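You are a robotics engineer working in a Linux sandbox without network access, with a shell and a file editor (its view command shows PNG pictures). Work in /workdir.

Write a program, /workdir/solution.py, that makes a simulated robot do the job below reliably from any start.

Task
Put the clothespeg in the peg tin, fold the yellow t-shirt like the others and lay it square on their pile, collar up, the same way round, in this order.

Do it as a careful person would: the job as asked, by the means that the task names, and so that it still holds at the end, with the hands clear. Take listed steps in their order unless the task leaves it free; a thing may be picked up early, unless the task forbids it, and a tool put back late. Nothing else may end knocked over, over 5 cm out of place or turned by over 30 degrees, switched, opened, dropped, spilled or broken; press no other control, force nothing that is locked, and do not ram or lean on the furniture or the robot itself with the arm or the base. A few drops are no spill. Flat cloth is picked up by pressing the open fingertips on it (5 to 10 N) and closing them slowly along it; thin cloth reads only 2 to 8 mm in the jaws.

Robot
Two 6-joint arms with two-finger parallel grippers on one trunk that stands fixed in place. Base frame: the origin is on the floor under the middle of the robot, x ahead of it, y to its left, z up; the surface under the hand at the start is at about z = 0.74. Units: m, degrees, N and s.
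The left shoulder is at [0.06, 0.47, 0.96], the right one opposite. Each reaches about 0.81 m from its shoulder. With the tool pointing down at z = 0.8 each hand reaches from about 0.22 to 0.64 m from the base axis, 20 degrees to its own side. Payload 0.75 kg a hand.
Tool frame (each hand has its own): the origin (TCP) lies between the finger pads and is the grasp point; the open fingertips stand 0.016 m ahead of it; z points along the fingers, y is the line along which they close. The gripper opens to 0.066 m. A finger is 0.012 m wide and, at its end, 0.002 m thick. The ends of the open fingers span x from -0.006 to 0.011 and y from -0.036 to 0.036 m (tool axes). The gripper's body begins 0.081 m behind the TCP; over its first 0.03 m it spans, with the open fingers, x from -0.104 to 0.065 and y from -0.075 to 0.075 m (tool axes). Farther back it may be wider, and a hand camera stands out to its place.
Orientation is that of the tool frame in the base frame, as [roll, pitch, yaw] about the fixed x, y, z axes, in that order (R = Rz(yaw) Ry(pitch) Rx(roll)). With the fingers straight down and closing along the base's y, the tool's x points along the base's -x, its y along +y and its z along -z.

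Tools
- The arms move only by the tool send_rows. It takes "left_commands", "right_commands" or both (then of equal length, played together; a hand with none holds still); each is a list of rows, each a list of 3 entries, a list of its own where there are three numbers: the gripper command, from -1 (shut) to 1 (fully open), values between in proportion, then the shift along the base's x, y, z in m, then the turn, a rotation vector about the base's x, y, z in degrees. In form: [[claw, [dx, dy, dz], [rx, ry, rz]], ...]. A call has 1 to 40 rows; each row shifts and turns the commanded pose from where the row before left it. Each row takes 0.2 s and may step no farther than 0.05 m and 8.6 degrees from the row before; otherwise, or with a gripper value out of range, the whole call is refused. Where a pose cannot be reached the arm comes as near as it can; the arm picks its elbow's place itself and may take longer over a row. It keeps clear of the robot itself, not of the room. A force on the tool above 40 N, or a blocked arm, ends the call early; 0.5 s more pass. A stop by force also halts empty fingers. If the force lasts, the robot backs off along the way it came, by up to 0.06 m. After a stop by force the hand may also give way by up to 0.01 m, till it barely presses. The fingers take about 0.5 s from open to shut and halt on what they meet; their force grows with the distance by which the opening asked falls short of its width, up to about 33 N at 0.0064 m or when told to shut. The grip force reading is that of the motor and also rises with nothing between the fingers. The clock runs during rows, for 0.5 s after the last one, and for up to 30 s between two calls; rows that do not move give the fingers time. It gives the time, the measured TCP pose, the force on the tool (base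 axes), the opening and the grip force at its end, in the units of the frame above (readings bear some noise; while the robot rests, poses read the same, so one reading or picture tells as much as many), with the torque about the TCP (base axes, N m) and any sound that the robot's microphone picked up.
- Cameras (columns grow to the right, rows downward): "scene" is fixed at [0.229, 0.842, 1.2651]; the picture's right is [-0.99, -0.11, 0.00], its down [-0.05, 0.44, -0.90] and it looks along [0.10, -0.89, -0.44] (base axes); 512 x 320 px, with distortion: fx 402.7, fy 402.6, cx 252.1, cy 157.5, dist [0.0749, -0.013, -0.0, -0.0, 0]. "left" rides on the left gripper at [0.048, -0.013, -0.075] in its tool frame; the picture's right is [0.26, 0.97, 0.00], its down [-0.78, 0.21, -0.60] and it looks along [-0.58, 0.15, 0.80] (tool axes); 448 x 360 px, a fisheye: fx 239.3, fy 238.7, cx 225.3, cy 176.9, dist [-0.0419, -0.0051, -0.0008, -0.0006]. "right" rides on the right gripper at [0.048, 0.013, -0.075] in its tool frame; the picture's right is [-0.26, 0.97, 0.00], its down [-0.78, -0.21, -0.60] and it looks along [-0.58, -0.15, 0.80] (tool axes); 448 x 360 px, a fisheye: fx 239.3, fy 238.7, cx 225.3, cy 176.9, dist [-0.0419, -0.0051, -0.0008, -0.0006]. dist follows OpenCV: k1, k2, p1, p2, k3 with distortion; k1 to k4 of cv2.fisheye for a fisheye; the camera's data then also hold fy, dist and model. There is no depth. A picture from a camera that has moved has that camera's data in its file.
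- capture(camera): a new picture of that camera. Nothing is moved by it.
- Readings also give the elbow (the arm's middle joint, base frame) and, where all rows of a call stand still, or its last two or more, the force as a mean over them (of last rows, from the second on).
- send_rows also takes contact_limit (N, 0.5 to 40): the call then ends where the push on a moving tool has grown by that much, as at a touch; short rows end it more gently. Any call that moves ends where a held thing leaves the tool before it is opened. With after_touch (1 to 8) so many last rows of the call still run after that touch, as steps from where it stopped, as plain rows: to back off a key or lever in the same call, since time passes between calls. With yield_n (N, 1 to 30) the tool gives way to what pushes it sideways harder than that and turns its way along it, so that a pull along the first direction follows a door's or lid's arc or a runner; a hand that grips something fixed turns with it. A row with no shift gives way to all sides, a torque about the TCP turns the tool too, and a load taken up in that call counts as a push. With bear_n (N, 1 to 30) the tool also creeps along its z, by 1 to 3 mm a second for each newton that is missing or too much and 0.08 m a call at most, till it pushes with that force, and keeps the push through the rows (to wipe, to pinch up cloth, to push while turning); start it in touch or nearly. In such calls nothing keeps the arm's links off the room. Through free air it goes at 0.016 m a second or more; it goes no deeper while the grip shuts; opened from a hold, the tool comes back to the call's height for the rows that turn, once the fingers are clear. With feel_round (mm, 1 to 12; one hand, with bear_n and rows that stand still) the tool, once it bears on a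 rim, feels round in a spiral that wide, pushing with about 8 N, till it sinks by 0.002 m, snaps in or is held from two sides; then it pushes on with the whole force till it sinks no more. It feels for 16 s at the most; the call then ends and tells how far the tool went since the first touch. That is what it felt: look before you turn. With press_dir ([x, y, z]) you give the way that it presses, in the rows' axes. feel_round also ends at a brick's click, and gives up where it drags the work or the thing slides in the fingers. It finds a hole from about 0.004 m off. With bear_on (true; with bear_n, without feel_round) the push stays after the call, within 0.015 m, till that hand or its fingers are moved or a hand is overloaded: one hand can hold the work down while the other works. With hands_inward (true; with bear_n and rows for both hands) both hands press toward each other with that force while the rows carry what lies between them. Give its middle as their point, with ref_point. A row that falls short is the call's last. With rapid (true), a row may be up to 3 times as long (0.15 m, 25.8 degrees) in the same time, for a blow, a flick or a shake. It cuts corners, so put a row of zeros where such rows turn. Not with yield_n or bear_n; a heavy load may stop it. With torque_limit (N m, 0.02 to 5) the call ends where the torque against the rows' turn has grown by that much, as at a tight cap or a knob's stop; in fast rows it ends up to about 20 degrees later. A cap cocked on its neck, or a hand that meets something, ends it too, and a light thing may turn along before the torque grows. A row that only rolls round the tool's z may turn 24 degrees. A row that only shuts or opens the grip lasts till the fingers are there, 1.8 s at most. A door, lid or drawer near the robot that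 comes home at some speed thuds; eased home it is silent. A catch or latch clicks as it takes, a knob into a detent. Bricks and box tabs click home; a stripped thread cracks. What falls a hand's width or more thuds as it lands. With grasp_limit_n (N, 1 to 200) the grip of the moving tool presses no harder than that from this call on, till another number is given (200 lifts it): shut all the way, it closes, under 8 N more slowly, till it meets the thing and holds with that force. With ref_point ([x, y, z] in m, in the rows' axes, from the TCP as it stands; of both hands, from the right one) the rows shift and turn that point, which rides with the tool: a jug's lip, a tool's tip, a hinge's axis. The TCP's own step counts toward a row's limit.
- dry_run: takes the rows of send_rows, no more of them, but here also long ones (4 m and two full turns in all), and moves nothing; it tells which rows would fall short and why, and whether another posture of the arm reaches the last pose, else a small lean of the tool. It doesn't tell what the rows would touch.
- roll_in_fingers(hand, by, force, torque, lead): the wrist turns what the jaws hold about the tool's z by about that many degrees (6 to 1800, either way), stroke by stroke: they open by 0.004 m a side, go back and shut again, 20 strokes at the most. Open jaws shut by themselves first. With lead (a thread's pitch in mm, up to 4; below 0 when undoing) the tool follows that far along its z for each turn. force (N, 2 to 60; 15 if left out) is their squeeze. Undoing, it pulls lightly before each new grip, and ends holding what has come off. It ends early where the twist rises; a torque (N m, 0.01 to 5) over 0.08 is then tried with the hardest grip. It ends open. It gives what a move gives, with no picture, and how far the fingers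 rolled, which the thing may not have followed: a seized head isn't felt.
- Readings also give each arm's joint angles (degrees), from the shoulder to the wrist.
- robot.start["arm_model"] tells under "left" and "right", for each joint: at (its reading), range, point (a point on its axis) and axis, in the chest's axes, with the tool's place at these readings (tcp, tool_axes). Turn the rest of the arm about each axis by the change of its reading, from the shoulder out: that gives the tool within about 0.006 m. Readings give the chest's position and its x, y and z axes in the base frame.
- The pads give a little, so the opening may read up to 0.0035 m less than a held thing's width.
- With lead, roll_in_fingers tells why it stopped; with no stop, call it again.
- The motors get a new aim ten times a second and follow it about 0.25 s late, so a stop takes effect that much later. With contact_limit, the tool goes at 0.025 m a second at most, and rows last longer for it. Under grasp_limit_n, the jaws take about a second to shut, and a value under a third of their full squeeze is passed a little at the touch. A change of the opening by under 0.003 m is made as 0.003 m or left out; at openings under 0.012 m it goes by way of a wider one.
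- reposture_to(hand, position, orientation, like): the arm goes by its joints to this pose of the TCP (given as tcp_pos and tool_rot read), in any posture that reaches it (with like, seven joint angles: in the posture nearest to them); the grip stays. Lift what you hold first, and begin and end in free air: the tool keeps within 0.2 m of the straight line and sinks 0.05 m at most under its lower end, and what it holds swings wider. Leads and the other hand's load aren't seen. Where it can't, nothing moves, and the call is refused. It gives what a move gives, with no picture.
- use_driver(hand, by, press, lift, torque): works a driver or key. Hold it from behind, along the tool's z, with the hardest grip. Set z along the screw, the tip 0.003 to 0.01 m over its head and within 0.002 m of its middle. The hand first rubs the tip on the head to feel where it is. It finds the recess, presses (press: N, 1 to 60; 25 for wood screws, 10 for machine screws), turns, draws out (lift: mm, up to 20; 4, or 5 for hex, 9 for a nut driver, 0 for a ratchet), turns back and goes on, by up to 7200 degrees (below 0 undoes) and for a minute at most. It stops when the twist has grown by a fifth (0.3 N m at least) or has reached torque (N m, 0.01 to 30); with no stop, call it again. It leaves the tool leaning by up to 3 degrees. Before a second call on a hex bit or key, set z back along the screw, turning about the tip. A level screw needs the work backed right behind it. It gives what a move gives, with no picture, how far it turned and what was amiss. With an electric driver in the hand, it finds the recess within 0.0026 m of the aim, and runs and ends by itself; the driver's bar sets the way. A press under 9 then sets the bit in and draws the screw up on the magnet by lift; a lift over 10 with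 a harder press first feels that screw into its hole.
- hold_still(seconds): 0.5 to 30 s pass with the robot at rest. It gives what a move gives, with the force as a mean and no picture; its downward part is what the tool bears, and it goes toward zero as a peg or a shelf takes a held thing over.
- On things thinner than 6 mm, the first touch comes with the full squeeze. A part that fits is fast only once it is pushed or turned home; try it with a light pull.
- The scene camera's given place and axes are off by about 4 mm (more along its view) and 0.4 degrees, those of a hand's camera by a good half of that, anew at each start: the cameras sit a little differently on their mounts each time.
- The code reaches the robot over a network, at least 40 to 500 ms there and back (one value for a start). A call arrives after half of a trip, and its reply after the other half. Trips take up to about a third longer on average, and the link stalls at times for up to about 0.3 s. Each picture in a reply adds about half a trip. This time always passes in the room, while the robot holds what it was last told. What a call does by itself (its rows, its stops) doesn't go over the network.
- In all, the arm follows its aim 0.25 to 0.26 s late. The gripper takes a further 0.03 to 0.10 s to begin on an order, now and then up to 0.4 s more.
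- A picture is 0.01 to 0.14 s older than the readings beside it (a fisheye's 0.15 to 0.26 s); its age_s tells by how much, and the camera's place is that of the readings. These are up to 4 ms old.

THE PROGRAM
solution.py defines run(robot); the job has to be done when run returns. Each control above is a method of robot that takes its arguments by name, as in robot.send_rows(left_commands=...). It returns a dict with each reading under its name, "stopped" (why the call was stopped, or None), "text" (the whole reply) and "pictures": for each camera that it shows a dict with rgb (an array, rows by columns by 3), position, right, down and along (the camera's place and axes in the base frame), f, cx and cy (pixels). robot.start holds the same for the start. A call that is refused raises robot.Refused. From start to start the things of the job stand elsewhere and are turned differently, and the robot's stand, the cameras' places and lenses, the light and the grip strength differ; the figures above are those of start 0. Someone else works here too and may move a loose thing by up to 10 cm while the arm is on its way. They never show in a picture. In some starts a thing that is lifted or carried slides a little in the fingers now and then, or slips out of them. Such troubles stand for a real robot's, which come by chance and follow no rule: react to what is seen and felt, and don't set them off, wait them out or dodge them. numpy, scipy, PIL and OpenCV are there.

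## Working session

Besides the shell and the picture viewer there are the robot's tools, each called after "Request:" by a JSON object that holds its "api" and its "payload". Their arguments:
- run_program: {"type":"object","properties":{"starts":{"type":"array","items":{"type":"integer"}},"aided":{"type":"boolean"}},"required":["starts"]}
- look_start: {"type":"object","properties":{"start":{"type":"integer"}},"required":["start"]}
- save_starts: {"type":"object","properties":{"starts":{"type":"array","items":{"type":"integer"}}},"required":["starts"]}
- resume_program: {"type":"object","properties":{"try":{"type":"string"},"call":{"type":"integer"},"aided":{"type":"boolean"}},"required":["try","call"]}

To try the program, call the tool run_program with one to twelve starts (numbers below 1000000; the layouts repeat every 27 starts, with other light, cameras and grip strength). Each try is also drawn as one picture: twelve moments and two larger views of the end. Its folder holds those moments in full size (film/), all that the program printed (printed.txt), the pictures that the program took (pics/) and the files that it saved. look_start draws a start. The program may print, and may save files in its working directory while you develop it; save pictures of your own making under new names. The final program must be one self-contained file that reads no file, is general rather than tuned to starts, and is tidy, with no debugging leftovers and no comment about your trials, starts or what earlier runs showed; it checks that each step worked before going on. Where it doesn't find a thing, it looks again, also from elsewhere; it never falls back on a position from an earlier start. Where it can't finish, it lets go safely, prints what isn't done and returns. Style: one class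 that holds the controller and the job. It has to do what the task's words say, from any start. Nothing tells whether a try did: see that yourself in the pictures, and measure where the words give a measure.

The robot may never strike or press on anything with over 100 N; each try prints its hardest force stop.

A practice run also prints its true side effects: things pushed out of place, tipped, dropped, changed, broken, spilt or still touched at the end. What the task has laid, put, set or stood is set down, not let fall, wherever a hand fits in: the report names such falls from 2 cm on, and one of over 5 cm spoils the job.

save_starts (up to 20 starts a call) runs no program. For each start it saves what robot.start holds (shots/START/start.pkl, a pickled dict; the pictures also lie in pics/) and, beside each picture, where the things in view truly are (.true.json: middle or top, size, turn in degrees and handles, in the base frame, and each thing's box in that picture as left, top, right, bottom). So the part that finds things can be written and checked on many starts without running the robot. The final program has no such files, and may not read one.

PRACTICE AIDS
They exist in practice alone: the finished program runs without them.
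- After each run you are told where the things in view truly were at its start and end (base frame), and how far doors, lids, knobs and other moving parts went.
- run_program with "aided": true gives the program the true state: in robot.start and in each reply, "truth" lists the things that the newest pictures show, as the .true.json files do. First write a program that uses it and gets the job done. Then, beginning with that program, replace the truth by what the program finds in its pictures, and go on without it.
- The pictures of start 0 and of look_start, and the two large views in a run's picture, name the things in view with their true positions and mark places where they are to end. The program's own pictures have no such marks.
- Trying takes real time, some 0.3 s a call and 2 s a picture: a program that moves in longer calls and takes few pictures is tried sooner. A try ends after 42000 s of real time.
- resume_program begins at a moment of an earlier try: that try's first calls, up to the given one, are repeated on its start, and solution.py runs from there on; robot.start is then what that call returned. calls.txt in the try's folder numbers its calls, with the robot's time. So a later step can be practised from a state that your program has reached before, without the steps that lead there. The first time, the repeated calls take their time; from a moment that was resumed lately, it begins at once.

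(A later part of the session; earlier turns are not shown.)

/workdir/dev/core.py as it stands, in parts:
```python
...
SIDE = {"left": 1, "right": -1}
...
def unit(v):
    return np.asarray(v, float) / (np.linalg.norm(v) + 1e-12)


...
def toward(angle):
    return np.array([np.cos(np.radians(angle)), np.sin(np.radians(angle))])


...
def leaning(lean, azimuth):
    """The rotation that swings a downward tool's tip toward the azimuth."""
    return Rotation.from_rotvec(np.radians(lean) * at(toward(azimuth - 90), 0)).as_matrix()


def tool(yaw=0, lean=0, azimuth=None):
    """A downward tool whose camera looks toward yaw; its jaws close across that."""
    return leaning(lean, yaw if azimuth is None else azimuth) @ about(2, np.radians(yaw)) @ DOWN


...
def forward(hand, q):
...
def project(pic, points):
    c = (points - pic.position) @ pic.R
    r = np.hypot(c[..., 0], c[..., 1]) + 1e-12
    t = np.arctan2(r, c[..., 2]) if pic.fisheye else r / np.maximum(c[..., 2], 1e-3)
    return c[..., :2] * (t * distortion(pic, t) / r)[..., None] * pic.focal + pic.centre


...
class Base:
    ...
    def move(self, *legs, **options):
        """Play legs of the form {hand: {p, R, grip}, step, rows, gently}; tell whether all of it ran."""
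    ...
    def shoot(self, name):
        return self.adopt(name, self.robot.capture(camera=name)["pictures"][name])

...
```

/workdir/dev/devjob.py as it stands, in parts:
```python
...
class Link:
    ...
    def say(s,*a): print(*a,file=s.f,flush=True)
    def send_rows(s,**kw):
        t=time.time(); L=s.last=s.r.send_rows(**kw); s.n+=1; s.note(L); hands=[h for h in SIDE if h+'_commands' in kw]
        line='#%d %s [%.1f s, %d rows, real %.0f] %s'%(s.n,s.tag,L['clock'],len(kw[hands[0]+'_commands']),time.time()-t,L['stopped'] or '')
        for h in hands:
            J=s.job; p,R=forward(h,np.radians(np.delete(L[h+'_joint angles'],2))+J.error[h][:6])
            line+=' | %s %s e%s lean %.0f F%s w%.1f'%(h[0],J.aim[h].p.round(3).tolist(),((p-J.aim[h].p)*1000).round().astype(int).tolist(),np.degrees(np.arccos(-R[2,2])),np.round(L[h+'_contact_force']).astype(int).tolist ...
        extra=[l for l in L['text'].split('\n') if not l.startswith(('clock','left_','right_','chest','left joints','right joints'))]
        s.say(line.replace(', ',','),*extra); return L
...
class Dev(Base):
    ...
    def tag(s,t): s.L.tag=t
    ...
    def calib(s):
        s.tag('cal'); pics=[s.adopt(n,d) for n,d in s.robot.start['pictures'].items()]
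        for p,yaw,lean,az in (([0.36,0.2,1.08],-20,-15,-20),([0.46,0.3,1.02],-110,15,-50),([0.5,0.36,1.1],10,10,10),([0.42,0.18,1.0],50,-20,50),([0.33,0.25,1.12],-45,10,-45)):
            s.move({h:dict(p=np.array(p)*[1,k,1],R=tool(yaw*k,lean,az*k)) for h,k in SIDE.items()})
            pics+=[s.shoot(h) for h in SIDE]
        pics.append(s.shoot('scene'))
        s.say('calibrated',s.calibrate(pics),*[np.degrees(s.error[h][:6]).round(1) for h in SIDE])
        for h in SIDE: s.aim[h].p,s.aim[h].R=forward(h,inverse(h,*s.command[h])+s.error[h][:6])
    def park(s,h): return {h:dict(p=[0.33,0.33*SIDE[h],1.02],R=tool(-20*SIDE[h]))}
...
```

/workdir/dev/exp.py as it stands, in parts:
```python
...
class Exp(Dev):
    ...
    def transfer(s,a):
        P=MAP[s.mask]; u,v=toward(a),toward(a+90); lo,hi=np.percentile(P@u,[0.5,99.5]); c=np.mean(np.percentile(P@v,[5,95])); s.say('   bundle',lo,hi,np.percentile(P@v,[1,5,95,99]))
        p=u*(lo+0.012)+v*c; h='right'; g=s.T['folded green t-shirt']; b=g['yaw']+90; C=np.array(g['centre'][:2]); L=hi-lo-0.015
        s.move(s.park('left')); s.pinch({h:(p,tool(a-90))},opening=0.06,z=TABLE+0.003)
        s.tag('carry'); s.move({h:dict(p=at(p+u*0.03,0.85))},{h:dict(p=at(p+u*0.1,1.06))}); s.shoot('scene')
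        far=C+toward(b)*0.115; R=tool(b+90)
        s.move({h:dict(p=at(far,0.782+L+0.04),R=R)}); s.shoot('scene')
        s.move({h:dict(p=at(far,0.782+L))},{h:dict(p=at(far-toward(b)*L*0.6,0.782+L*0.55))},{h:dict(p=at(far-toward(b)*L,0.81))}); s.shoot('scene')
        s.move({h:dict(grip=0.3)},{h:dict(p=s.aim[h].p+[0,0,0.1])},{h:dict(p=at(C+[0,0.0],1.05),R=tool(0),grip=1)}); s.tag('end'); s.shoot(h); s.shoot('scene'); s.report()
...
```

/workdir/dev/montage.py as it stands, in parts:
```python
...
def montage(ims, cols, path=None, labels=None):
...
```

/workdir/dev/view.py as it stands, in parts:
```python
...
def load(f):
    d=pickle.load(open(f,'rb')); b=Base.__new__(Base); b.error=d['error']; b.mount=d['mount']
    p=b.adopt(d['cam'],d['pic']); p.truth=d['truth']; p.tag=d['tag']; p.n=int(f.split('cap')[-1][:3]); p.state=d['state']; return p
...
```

View /workdir/dev/out/a.png

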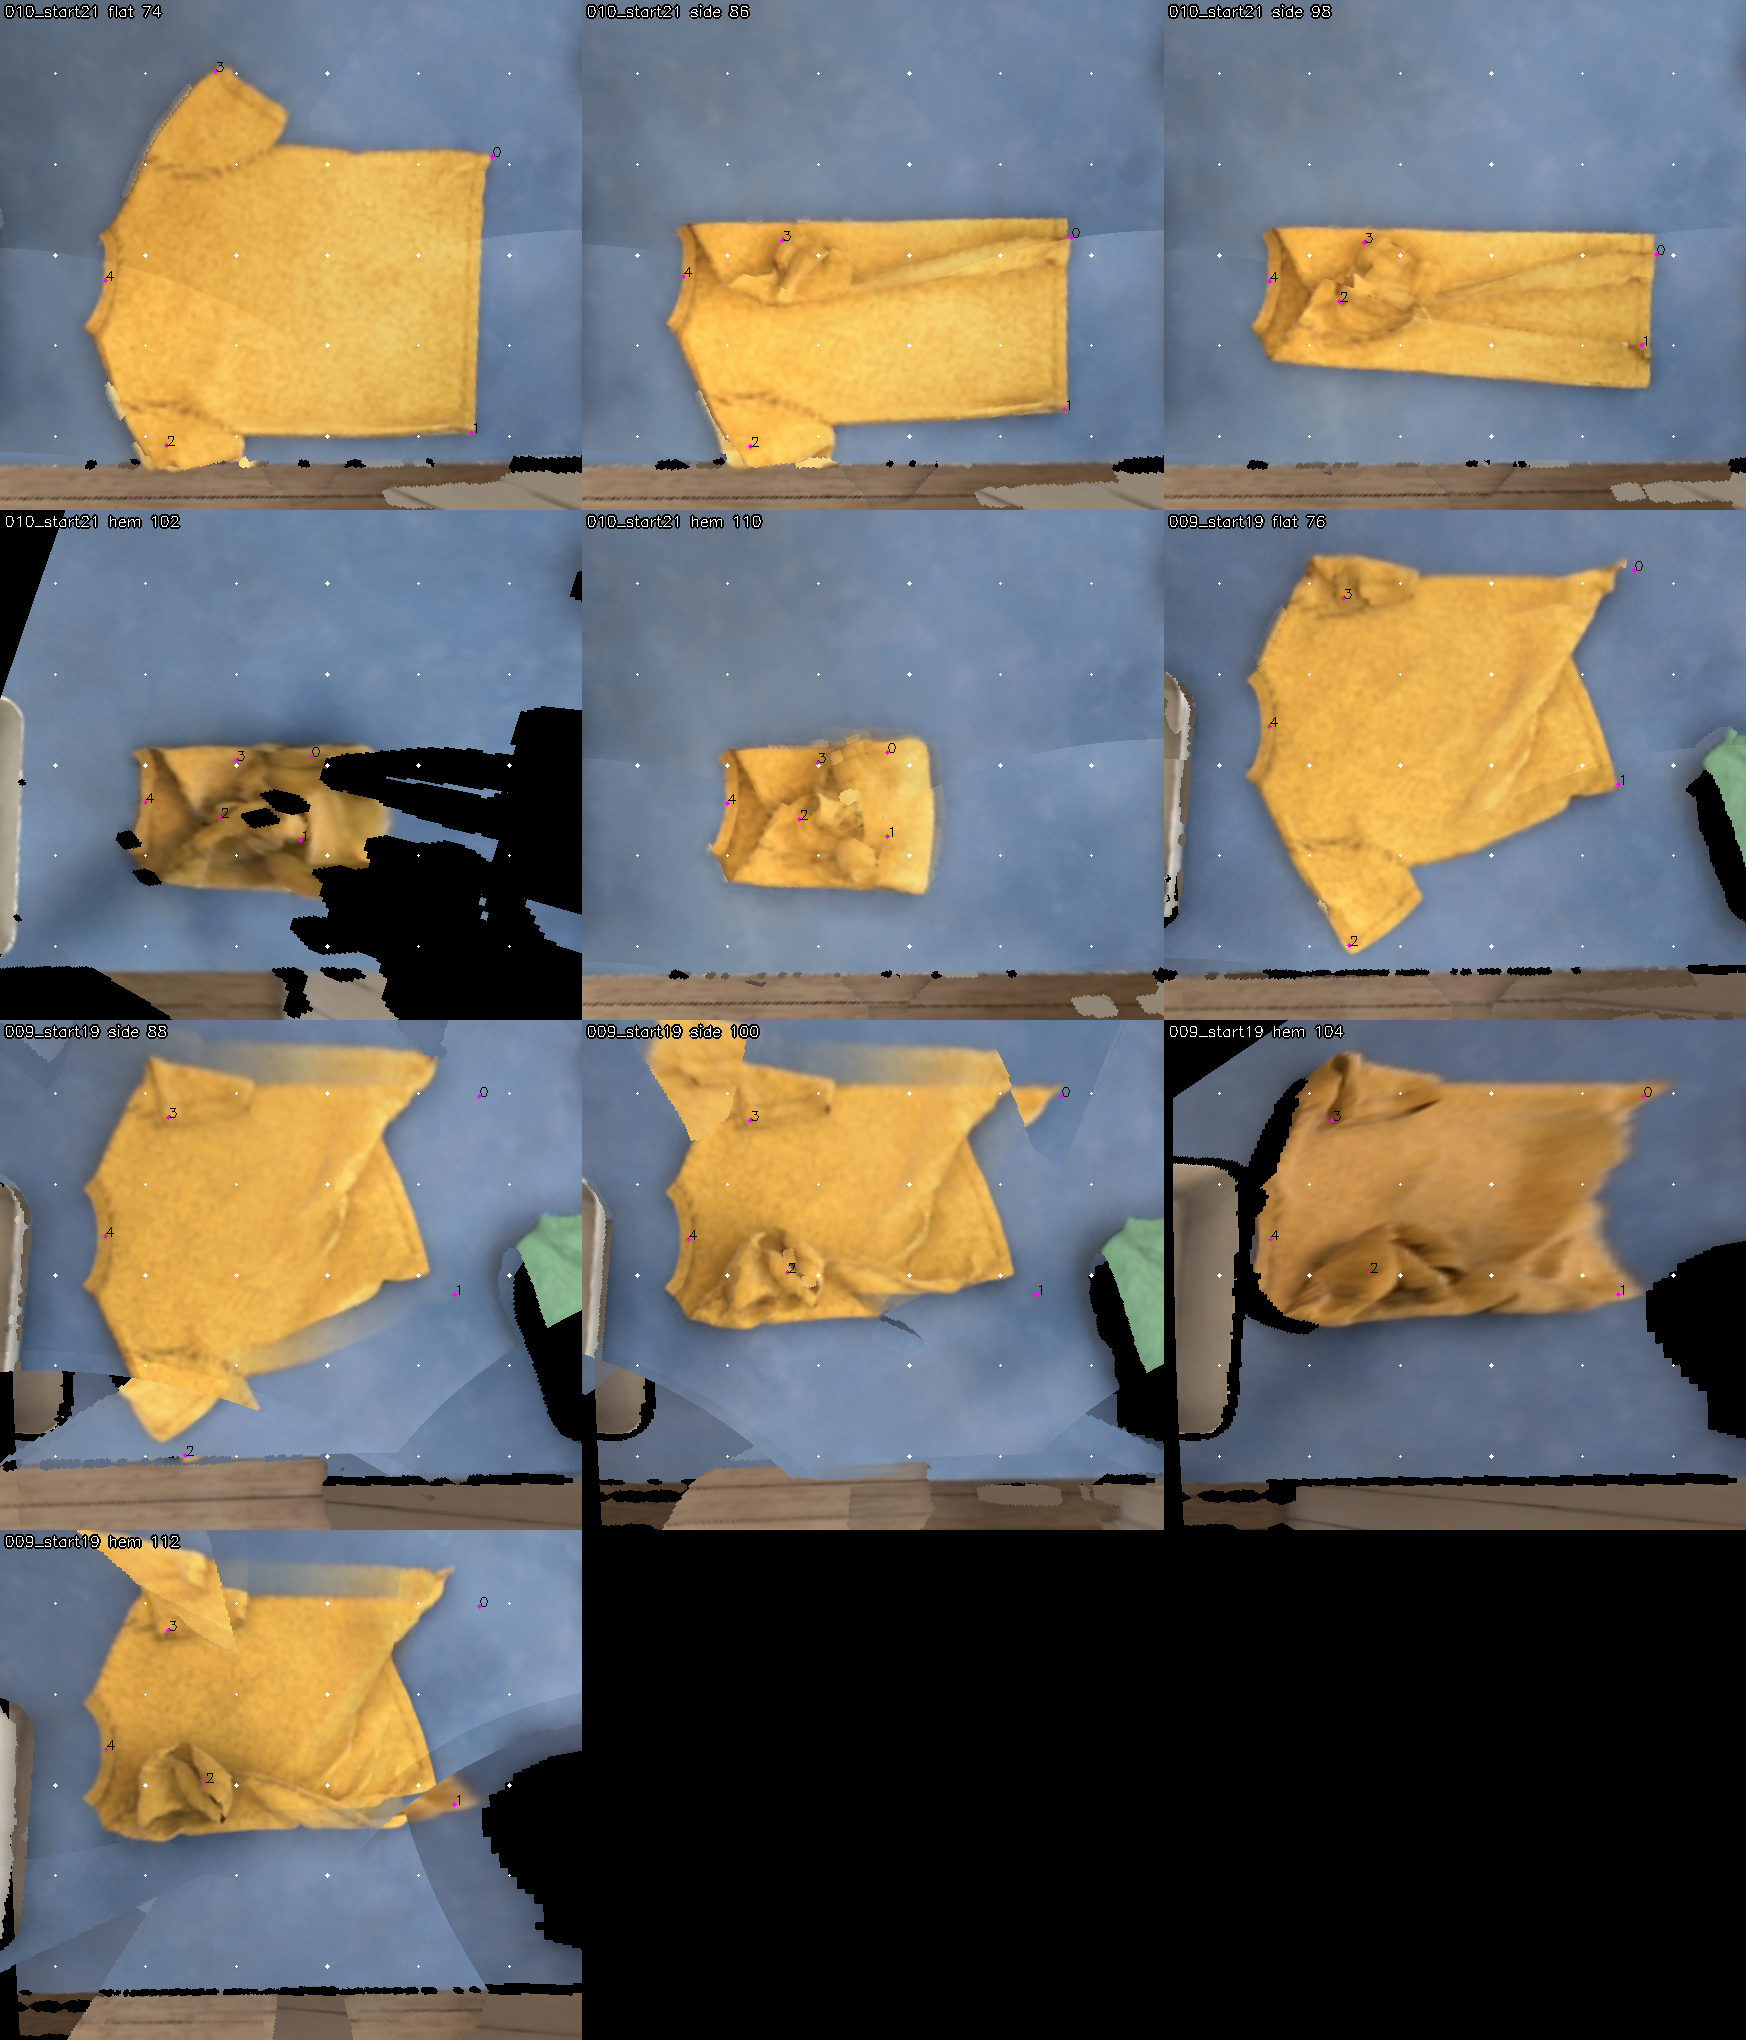

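View /workdir/dev/out/m.png

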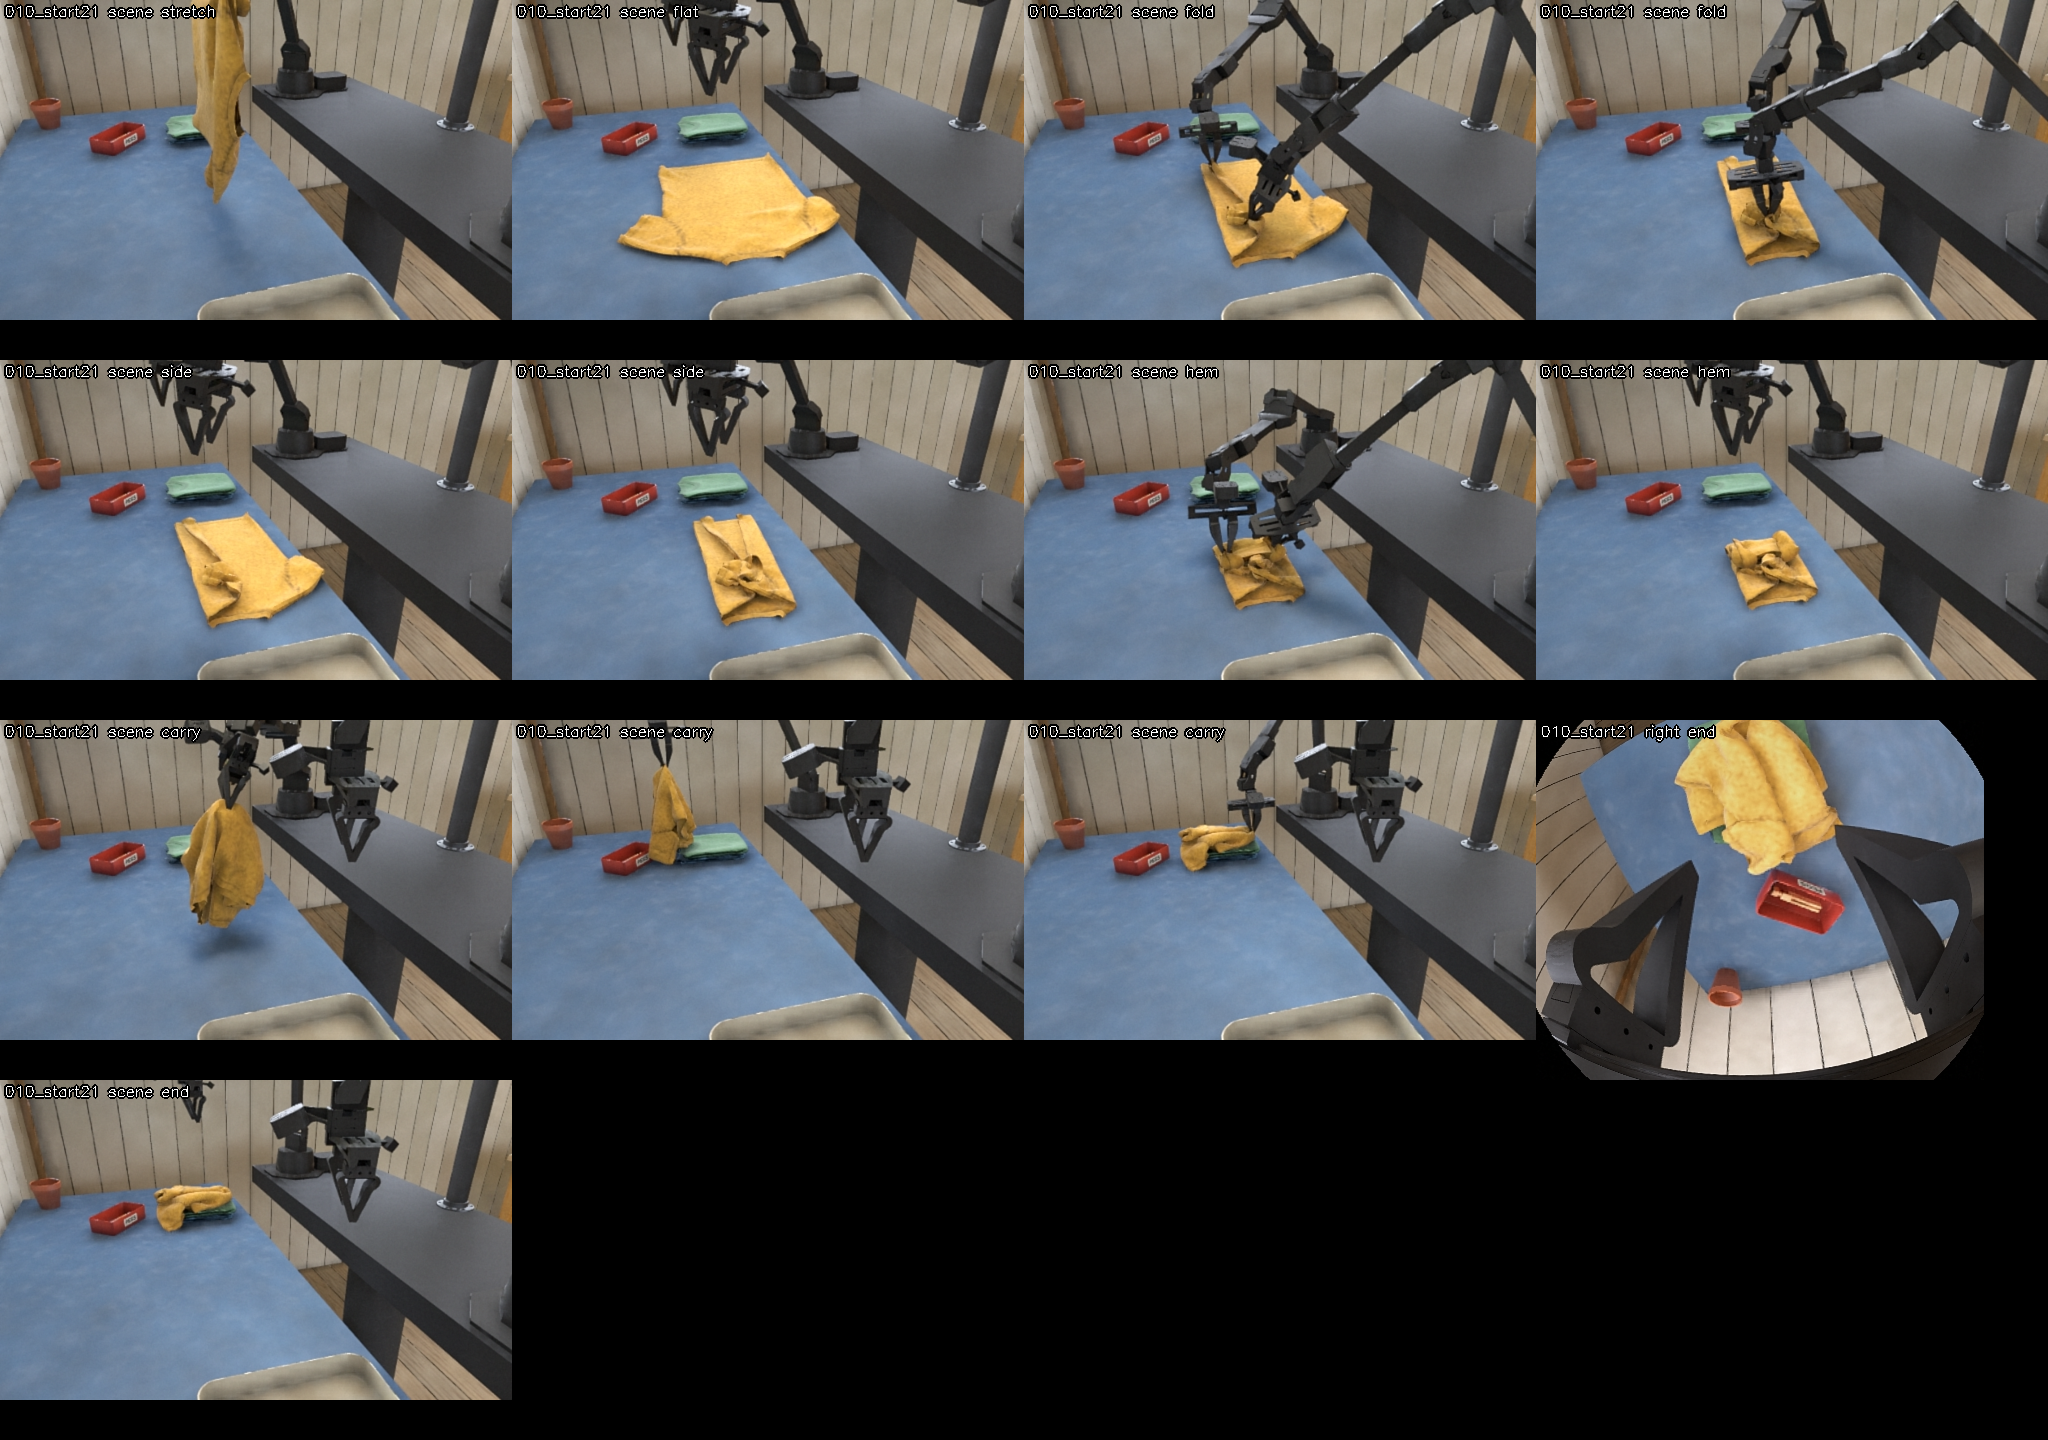

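```bash
cd /workdir; cat > solution.py <<'E'
import sys; sys.path.insert(0,'/workdir/dev')
from exp import *
def run(robot):
    s=Exp(robot); T=s.T; s.mid=0.04; s.calib()
    def look():
        s.tag('pile'); g=T.get('folded green t-shirt',{'centre':[0.42,-0.3]})['centre']
        s.move({'right':dict(p=[0.38,g[1],1.08],R=tool(0),grip=1)}); s.shoot('right'); s.shoot('scene')
        s.say('   pile',*[(T[n]['centre'],T[n]['yaw']+90) for n in('folded green t-shirt','folded blue t-shirt')])
        g=T['folded green t-shirt']; return np.array(g['centre'][:2]),g['yaw']+90
    def push(C,b,C2,b2,k):
        h='right'; d=unit(C2-C); n=toward(b+90*k); off=np.clip(-0.095*(d@toward(b))/max(d@n,0.5),-0.05,0.05)
        def pose(t,back=0,z=0.764):
            c=C+(C2-C)*t; a=b+(b2-b)*t; return {h:dict(p=at(c-toward(a+90*k)*(0.103+back)+toward(a)*off,z),R=tool(a+90),grip=1)}
        s.tag('push'); s.move(pose(0,0.035,0.87),pose(0,0.035)); s.move(*[{**pose(t),'step':0.02} for t in np.linspace(0,0.5,3)]); s.shoot('scene')
        s.move(*[{**pose(t),'step':0.02} for t in (0.75,1)]); s.move(pose(1,0.03),pose(1,0.03,0.9))
    s.move(s.park('left')); C,b=look(); push(C,b,np.array([0.42,-0.13]),0,1); C2,b2=look(); push(C2,b2,C,b,-1); look()
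    def trial(name,L,R):
        rows={}
        for h,(p,Q) in (('left',L),('right',R)):
            p0,R0=s.command[h]; rows[h+'_commands']=[[-1,(np.array(p)-p0).tolist(),Rotation.from_matrix(Q@R0.T).as_rotvec(degrees=True).tolist()]]
        try: s.say(name,robot.dry_run(**rows)['text'].replace('\n',' ')[:330])
        except Exception as e: s.say(name,'EXC',e)
    s.move({'left':dict(p=[0.42,0.16,0.9],R=tool(-20,10)),'right':dict(p=[0.38,-0.16,0.9],R=tool(20,10))})
    z=0.86
    for d in (0.2,0.17,0.15,0.13,0.11,0.09):
        trial('side y closing y d%.2f'%d,([0.36,d/2,z],tool(0)),([0.36,-d/2,z],tool(0)))
        for lean in(0,15,30): trial('side y closing x lean %d d%.2f'%(lean,d),([0.36,d/2,z],tool(-90,lean)),([0.36,-d/2,z],tool(90,lean)))
        trial('far/near edge d%.2f'%d,([0.47,0,z],tool(0,15)),([0.47-d,0,z],tool(0,25)))
        trial('far/near edge leaned d%.2f'%d,([0.47,0,z],tool(0,40,-90)),([0.47-d,0,z],leaning(10,90)@tool(0,20)))
        trial('far/near corner d%.2f'%d,([0.47,0,z],tool(-45,20)),([0.47-d,0,z],tool(45,25)))
        trial('over pile d%.2f'%d,([0.42,-0.13+d/2,z],tool(90,35,-70)),([0.42,-0.13-d/2,z],tool(90,15)))
E
```

```text
(no output)
```

Request:
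{"api": "run_program", "payload": {"starts": [1,10,12], "aided": true}}

```text
start 1: the program ran to its end; ended at 73 s after 85 calls; force stops 0; side effects: none; picture: runs/011_start1/film.png
truly, at the start (base frame, m): clothespeg middle [0.393, 0.107, 0.748], turned -1.0 degrees; wash tin top [0.726, -0.403, 0.744], turned -92.0 degrees; yellow t-shirt middle [0.497, 0.321, 0.777], its own corners (two of the hem, then the upper outer ends) [[0.485, 0.299, 0.745], [0.486, 0.351, 0.746], [0.45, 0.399, 0.745], [0.554, 0.282, 0.745]], the middle of its top edge [0.49, 0.346, 0.813], 18% lying open; washing tray middle [0.492, 0.328, 0.76], turned -82.0 degrees; folded green t-shirt middle [0.457, -0.416, 0.771], turned -116.0 degrees; folded blue t-shirt middle [0.461, -0.422, 0.75], turned -118.0 degrees
truly, at the end (base frame, m): clothespeg middle [0.393, 0.107, 0.748], turned -1.0 degrees; wash tin top [0.726, -0.403, 0.744], turned -92.0 degrees; yellow t-shirt middle [0.497, 0.321, 0.777], its own corners (two of the hem, then the upper outer ends) [[0.485, 0.299, 0.745], [0.486, 0.351, 0.746], [0.45, 0.399, 0.745], [0.554, 0.282, 0.745]], the middle of its top edge [0.49, 0.346, 0.813], 18% lying open; washing tray middle [0.492, 0.328, 0.76], turned -82.0 degrees; folded green t-shirt middle [0.442, -0.412, 0.771], turned -122.0 degrees; folded blue t-shirt middle [0.456, -0.412, 0.75], turned -120.0 degrees; peg tin middle [0.726, -0.403, 0.762], turned -92.0 degrees

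start 10: the program ran to its end; ended at 54 s after 85 calls; force stops 0; side effects: none; picture: runs/011_start10/film.png
truly, at the start (base frame, m): clothespeg middle [0.457, 0.04, 0.748], turned -100.0 degrees; wash tin top [0.733, -0.38, 0.744], turned -68.0 degrees; yellow t-shirt middle [0.439, 0.326, 0.777], its own corners (two of the hem, then the upper outer ends) [[0.422, 0.307, 0.745], [0.434, 0.358, 0.746], [0.409, 0.412, 0.745], [0.486, 0.276, 0.745]], the middle of its top edge [0.437, 0.352, 0.813], 18% lying open; folded green t-shirt middle [0.478, -0.308, 0.771], turned -58.0 degrees; washing tray middle [0.435, 0.334, 0.76], turned -94.0 degrees; folded blue t-shirt middle [0.49, -0.312, 0.75], turned -61.0 degrees
truly, at the end (base frame, m): clothespeg middle [0.457, 0.04, 0.748], turned -100.0 degrees; wash tin top [0.733, -0.38, 0.744], turned -68.0 degrees; yellow t-shirt middle [0.439, 0.326, 0.777], its own corners (two of the hem, then the upper outer ends) [[0.422, 0.307, 0.745], [0.434, 0.358, 0.746], [0.409, 0.412, 0.745], [0.486, 0.276, 0.745]], the middle of its top edge [0.437, 0.352, 0.813], 18% lying open; folded green t-shirt middle [0.48, -0.309, 0.771], turned -59.0 degrees; washing tray middle [0.435, 0.334, 0.76], turned -94.0 degrees; folded blue t-shirt middle [0.486, -0.304, 0.75], turned -60.0 degrees; peg tin middle [0.733, -0.38, 0.762], turned -68.0 degrees

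start 12: the program ran to its end; ended at 90 s after 85 calls; force stops 0; side effects: none; picture: runs/011_start12/film.png
truly, at the start (base frame, m): clothespeg middle [0.294, 0.069, 0.748], turned 95.0 degrees; wash tin top [0.624, -0.492, 0.744], turned -127.0 degrees; yellow t-shirt middle [0.418, 0.294, 0.777], its own corners (two of the hem, then the upper outer ends) [[0.403, 0.274, 0.745], [0.411, 0.325, 0.746], [0.384, 0.378, 0.745], [0.468, 0.247, 0.745]], the middle of its top edge [0.415, 0.32, 0.813], 18% lying open; washing tray middle [0.414, 0.302, 0.76], turned -91.0 degrees; folded green t-shirt middle [0.372, -0.459, 0.771], turned -87.0 degrees; folded blue t-shirt middle [0.385, -0.465, 0.75], turned -89.0 degrees
truly, at the end (base frame, m): clothespeg middle [0.294, 0.069, 0.748], turned 95.0 degrees; wash tin top [0.624, -0.492, 0.744], turned -127.0 degrees; yellow t-shirt middle [0.418, 0.294, 0.777], its own corners (two of the hem, then the upper outer ends) [[0.403, 0.274, 0.745], [0.411, 0.325, 0.746], [0.384, 0.378, 0.745], [0.468, 0.247, 0.745]], the middle of its top edge [0.415, 0.32, 0.813], 18% lying open; washing tray middle [0.414, 0.302, 0.76], turned -91.0 degrees; folded green t-shirt middle [0.371, -0.459, 0.771], turned -91.0 degrees; folded blue t-shirt middle [0.385, -0.455, 0.75], turned -90.0 degrees; peg tin middle [0.624, -0.492, 0.762], turned -127.0 degrees
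```

```bash
cd /workdir; for r in runs/011*; do grep -E "pile|push" $r/log.txt | grep -v "^#.* pile" | grep -v over | cut -c1-150; done; grep -E "^(side|far|over)" runs/011_start1/log.txt | cut -c1-260
```

```text
   pile ([0.457, -0.416, 0.771], -26.0) ([0.461, -0.422, 0.75], -28.0)
#21 push [32.9 s,11 rows,real 8]  | r [0.441,-0.562,0.764] e[1,3,10] lean 2 F[2,1,1] w65.9
#22 push [35.6 s,10 rows,real 13]  | r [0.464,-0.385,0.764] e[-7,-3,5] lean 2 F[-2,-1,2] w65.9
#24 push [38.3 s,8 rows,real 14]  | r [0.47,-0.233,0.764] e[-2,-6,4] lean 2 F[-3,-4,2] w65.9
#25 push [39.9 s,4 rows,real 7]  | r [0.47,-0.263,0.9] e[-6,0,-10] lean 3 F[-1,0,-2] w65.9
   pile ([0.457, -0.14, 0.771], 2.0) ([0.472, -0.147, 0.75], 1.0)
#29 push [47.7 s,15 rows,real 13]  | r [0.455,-0.002,0.764] e[1,-4,4] lean 5 F[2,1,1] w65.9
#30 push [50.5 s,10 rows,real 16]  | r [0.482,-0.178,0.764] e[-6,2,-6] lean 2 F[6,5,-2] w65.9
#32 push [53.2 s,8 rows,real 16]  | r [0.505,-0.325,0.764] e[-5,4,-4] lean 3 F[5,3,-3] w65.9
#33 push [54.8 s,4 rows,real 7]  | r [0.518,-0.298,0.9] e[-5,-3,-10] lean 3 F[0,-1,-2] w65.9
   pile ([0.442, -0.412, 0.771], -32.0) ([0.456, -0.412, 0.75], -30.0)
   pile ([0.478, -0.308, 0.771], 32.0) ([0.49, -0.312, 0.75], 29.0)
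#21 push [28.3 s,18 rows,real 14]  | r [0.531,-0.438,0.764] e[-2,0,7] lean 2 F[1,0,0] w65.9
#22 push [30.6 s,8 rows,real 11]  | r [0.455,-0.325,0.764] e[-4,-5,-3] lean 3 F[3,0,-2] w65.9
#24 push [32.5 s,6 rows,real 9]  | r [0.396,-0.233,0.764] e[-3,-7,-2] lean 2 F[3,0,-1] w65.9
#25 push [33.9 s,4 rows,real 4]  | r [0.396,-0.263,0.9] e[-5,-2,-6] lean 3 F[0,0,-1] w65.9
   pile ([0.43, -0.134, 0.771], -2.0) ([0.439, -0.147, 0.75], -3.0)
#29 push [40.3 s,14 rows,real 10]  | r [0.405,0.005,0.764] e[0,-3,3] lean 2 F[0,0,1] w65.9
#30 push [42.5 s,8 rows,real 12]  | r [0.399,-0.129,0.764] e[-6,1,-8] lean 3 F[3,6,-1] w65.9
#32 push [44.4 s,6 rows,real 12]  | r [0.398,-0.236,0.764] e[-4,-2,-6] lean 3 F[2,2,-3] w65.9
#33 push [45.8 s,4 rows,real 6]  | r [0.382,-0.211,0.9] e[-4,-6,-9] lean 4 F[0,0,-2] w65.9
   pile ([0.48, -0.309, 0.771], 31.0) ([0.486, -0.304, 0.75], 30.0)
   pile ([0.372, -0.459, 0.771], 3.0) ([0.385, -0.465, 0.75], 1.0)
#21 push [36.4 s,15 rows,real 9]  | r [0.36,-0.598,0.764] e[1,2,7] lean 2 F[1,0,1] w66.0
#22 push [39.7 s,12 rows,real 13]  | r [0.38,-0.398,0.764] e[-5,-5,4] lean 2 F[-2,-2,2] w66.0
#24 push [43.2 s,10 rows,real 21]  | r [0.401,-0.233,0.764] e[-3,-6,4] lean 2 F[-3,-3,1] w66.0
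#25 push [44.9 s,4 rows,real 8]  | r [0.401,-0.263,0.9] e[-4,0,-9] lean 3 F[0,0,-2] w66.0
   pile ([0.389, -0.137, 0.771], 2.0) ([0.401, -0.144, 0.75], 1.0)
#29 push [53.6 s,15 rows,real 13]  | r [0.393,0.001,0.764] e[4,-6,3] lean 2 F[0,0,1] w66.0
#30 push [56.9 s,12 rows,real 18]  | r [0.384,-0.195,0.764] e[-5,0,-3] lean 3 F[3,4,-3] w66.0
#32 push [60.4 s,10 rows,real 20]  | r [0.375,-0.356,0.764] e[-3,2,1] lean 3 F[2,1,-2] w66.0
#33 push [62.2 s,4 rows,real 9]  | r [0.373,-0.326,0.9] e[-4,-2,-1] lean 3 F[0,0,-2] w66.0
   pile ([0.371, -0.459, 0.771], -1.0) ([0.385, -0.455, 0.75], 0.0)
side y closing y d0.20 every row is in reach
side y closing x lean 0 d0.20 every row is in reach
side y closing x lean 15 d0.20 every row is in reach
side y closing x lean 30 d0.20 every row is in reach
far/near edge d0.20 every row is in reach
far/near edge leaned d0.20 every row is in reach
far/near corner d0.20 every row is in reach
over pile d0.20 every row is in reach
side y closing y d0.17 every row is in reach
side y closing x lean 0 d0.17 every row is in reach
side y closing x lean 15 d0.17 every row is in reach
side y closing x lean 30 d0.17 every row is in reach
far/near edge d0.17 every row is in reach
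far/near edge leaned d0.17 every row is in reach
far/near corner d0.17 every row is in reach
over pile d0.17 every row is in reach
side y closing y d0.15 every row is in reach
side y closing x lean 0 d0.15 every row is in reach
side y closing x lean 15 d0.15 every row is in reach
side y closing x lean 30 d0.15 every row is in reach
far/near edge d0.15 every row is in reach
far/near edge leaned d0.15 every row is in reach
far/near corner d0.15 every row is in reach
over pile d0.15 every row is in reach
side y closing y d0.13 every row is in reach
side y closing x lean 0 d0.13 every row is in reach
side y closing x lean 15 d0.13 every row is in reach
side y closing x lean 30 d0.13 every row is in reach
far/near edge d0.13 left hand would fall short: row 1 (row 1: the arm would meet the other arm; short by 0.024 m and 3.0 degrees; another posture of the arm reaches the last pose) right hand would fall short: row 1 (row 1: the arm would meet the other arm; sho
far/near edge leaned d0.13 every row is in reach
far/near corner d0.13 every row is in reach
over pile d0.13 every row is in reach
side y closing y d0.11 every row is in reach
side y closing x lean 0 d0.11 left hand would fall short: row 1 (row 1: the arm would meet the other arm; short by 0.012 m and 7.0 degrees; another posture of the arm reaches the last pose) right hand would fall short: row 1 (row 1: the arm would meet the othe
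side y closing x lean 15 d0.11 every row is in reach
side y closing x lean 30 d0.11 every row is in reach
far/near edge d0.11 left hand would fall short: row 1 (row 1: the arm would meet the other arm; short by 0.04 m and 5.0 degrees; another posture of the arm reaches the last pose) right hand would fall short: row 1 (row 1: the arm would meet the other arm; shor
far/near edge leaned d0.11 every row is in reach
far/near corner d0.11 every row is in reach
over pile d0.11 every row is in reach
side y closing y d0.09 every row is in reach
side y closing x lean 0 d0.09 left hand would fall short: row 1 (row 1: the arm would meet the other arm; short by 0.023 m and 12.0 degrees; another posture of the arm reaches the last pose) right hand would fall short: row 1 (row 1: the arm would meet the oth
side y closing x lean 15 d0.09 every row is in reach
side y closing x lean 30 d0.09 every row is in reach
far/near edge d0.09 left hand would fall short: row 1 (row 1: the arm would meet the other arm; short by 0.04 m and 5.0 degrees; another posture of the arm reaches the last pose) right hand would fall short: row 1 (row 1: the arm would meet the other arm; shor
far/near edge leaned d0.09 every row is in reach
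far/near corner d0.09 left hand would fall short: row 1 (row 1: the arm would meet the other arm; short by 0.031 m and 5.0 degrees; another posture of the arm reaches the last pose) right hand would fall short: row 1 (row 1: the arm would meet the other arm; s
over pile d0.09 every row is in reach
```

```bash
cd /workdir; cat > dev/t.py <<'E'
import sys; sys.path.insert(0,'/workdir/dev')
from view import *
import itertools
BOX=[((-0.022,0.022),(-0.075,0.075),(-0.111,-0.081)),((-0.03,0.03),(-0.035,0.035),(-0.22,-0.11)),((-0.115,-0.03),(-0.025,0.025),(-0.15,-0.085)),((0.03,0.066),(-0.03,0.03),(-0.11,-0.065)),((-0.008,0.012),(-0.012,0.012),(-0.081,0.016))]
ims=[]
for f in sorted(glob.glob('runs/010_start21/cap*scene_fold*')+glob.glob('runs/010_start21/cap102*')+glob.glob('runs/010_start21/cap*scene_carry*')[:1]+glob.glob('runs/011_start1/cap*scene_push*')):
    p=load(f); d=pickle.load(open(f,'rb')); k=4; im=cv2.resize(np.clip(255*(p.rgb[...,::-1]/255.)**0.6,0,255).astype(np.uint8),None,fx=k,fy=k,interpolation=cv2.INTER_CUBIC)
    for h in SIDE:
        P,R=forward(h,np.radians(np.delete(p.state[h+'_joint angles'],2))+d['error'][h][:6])
        for b in BOX:
            C=np.array(list(itertools.product(*b))); uv=((project(p,C@R.T+P)+0.5)*k).astype(int)
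            for i in range(8):
                for j in(1,2,4):
                    if not i&j: cv2.line(im,tuple(uv[i].tolist()),tuple(uv[i|j].tolist()),(0,255,0),1)
    c=((project(p,P-R[:,2]*0.08)+0.5)*k).astype(int); x0=np.clip(c[0]-300,0,im.shape[1]-640); y0=np.clip(c[1]-250,0,im.shape[0]-600); ims.append(im[y0:y0+600,x0:x0+640])
montage(ims,3,'dev/out/m.png')
E
python3 dev/t.py
```

```text
(no output)
```

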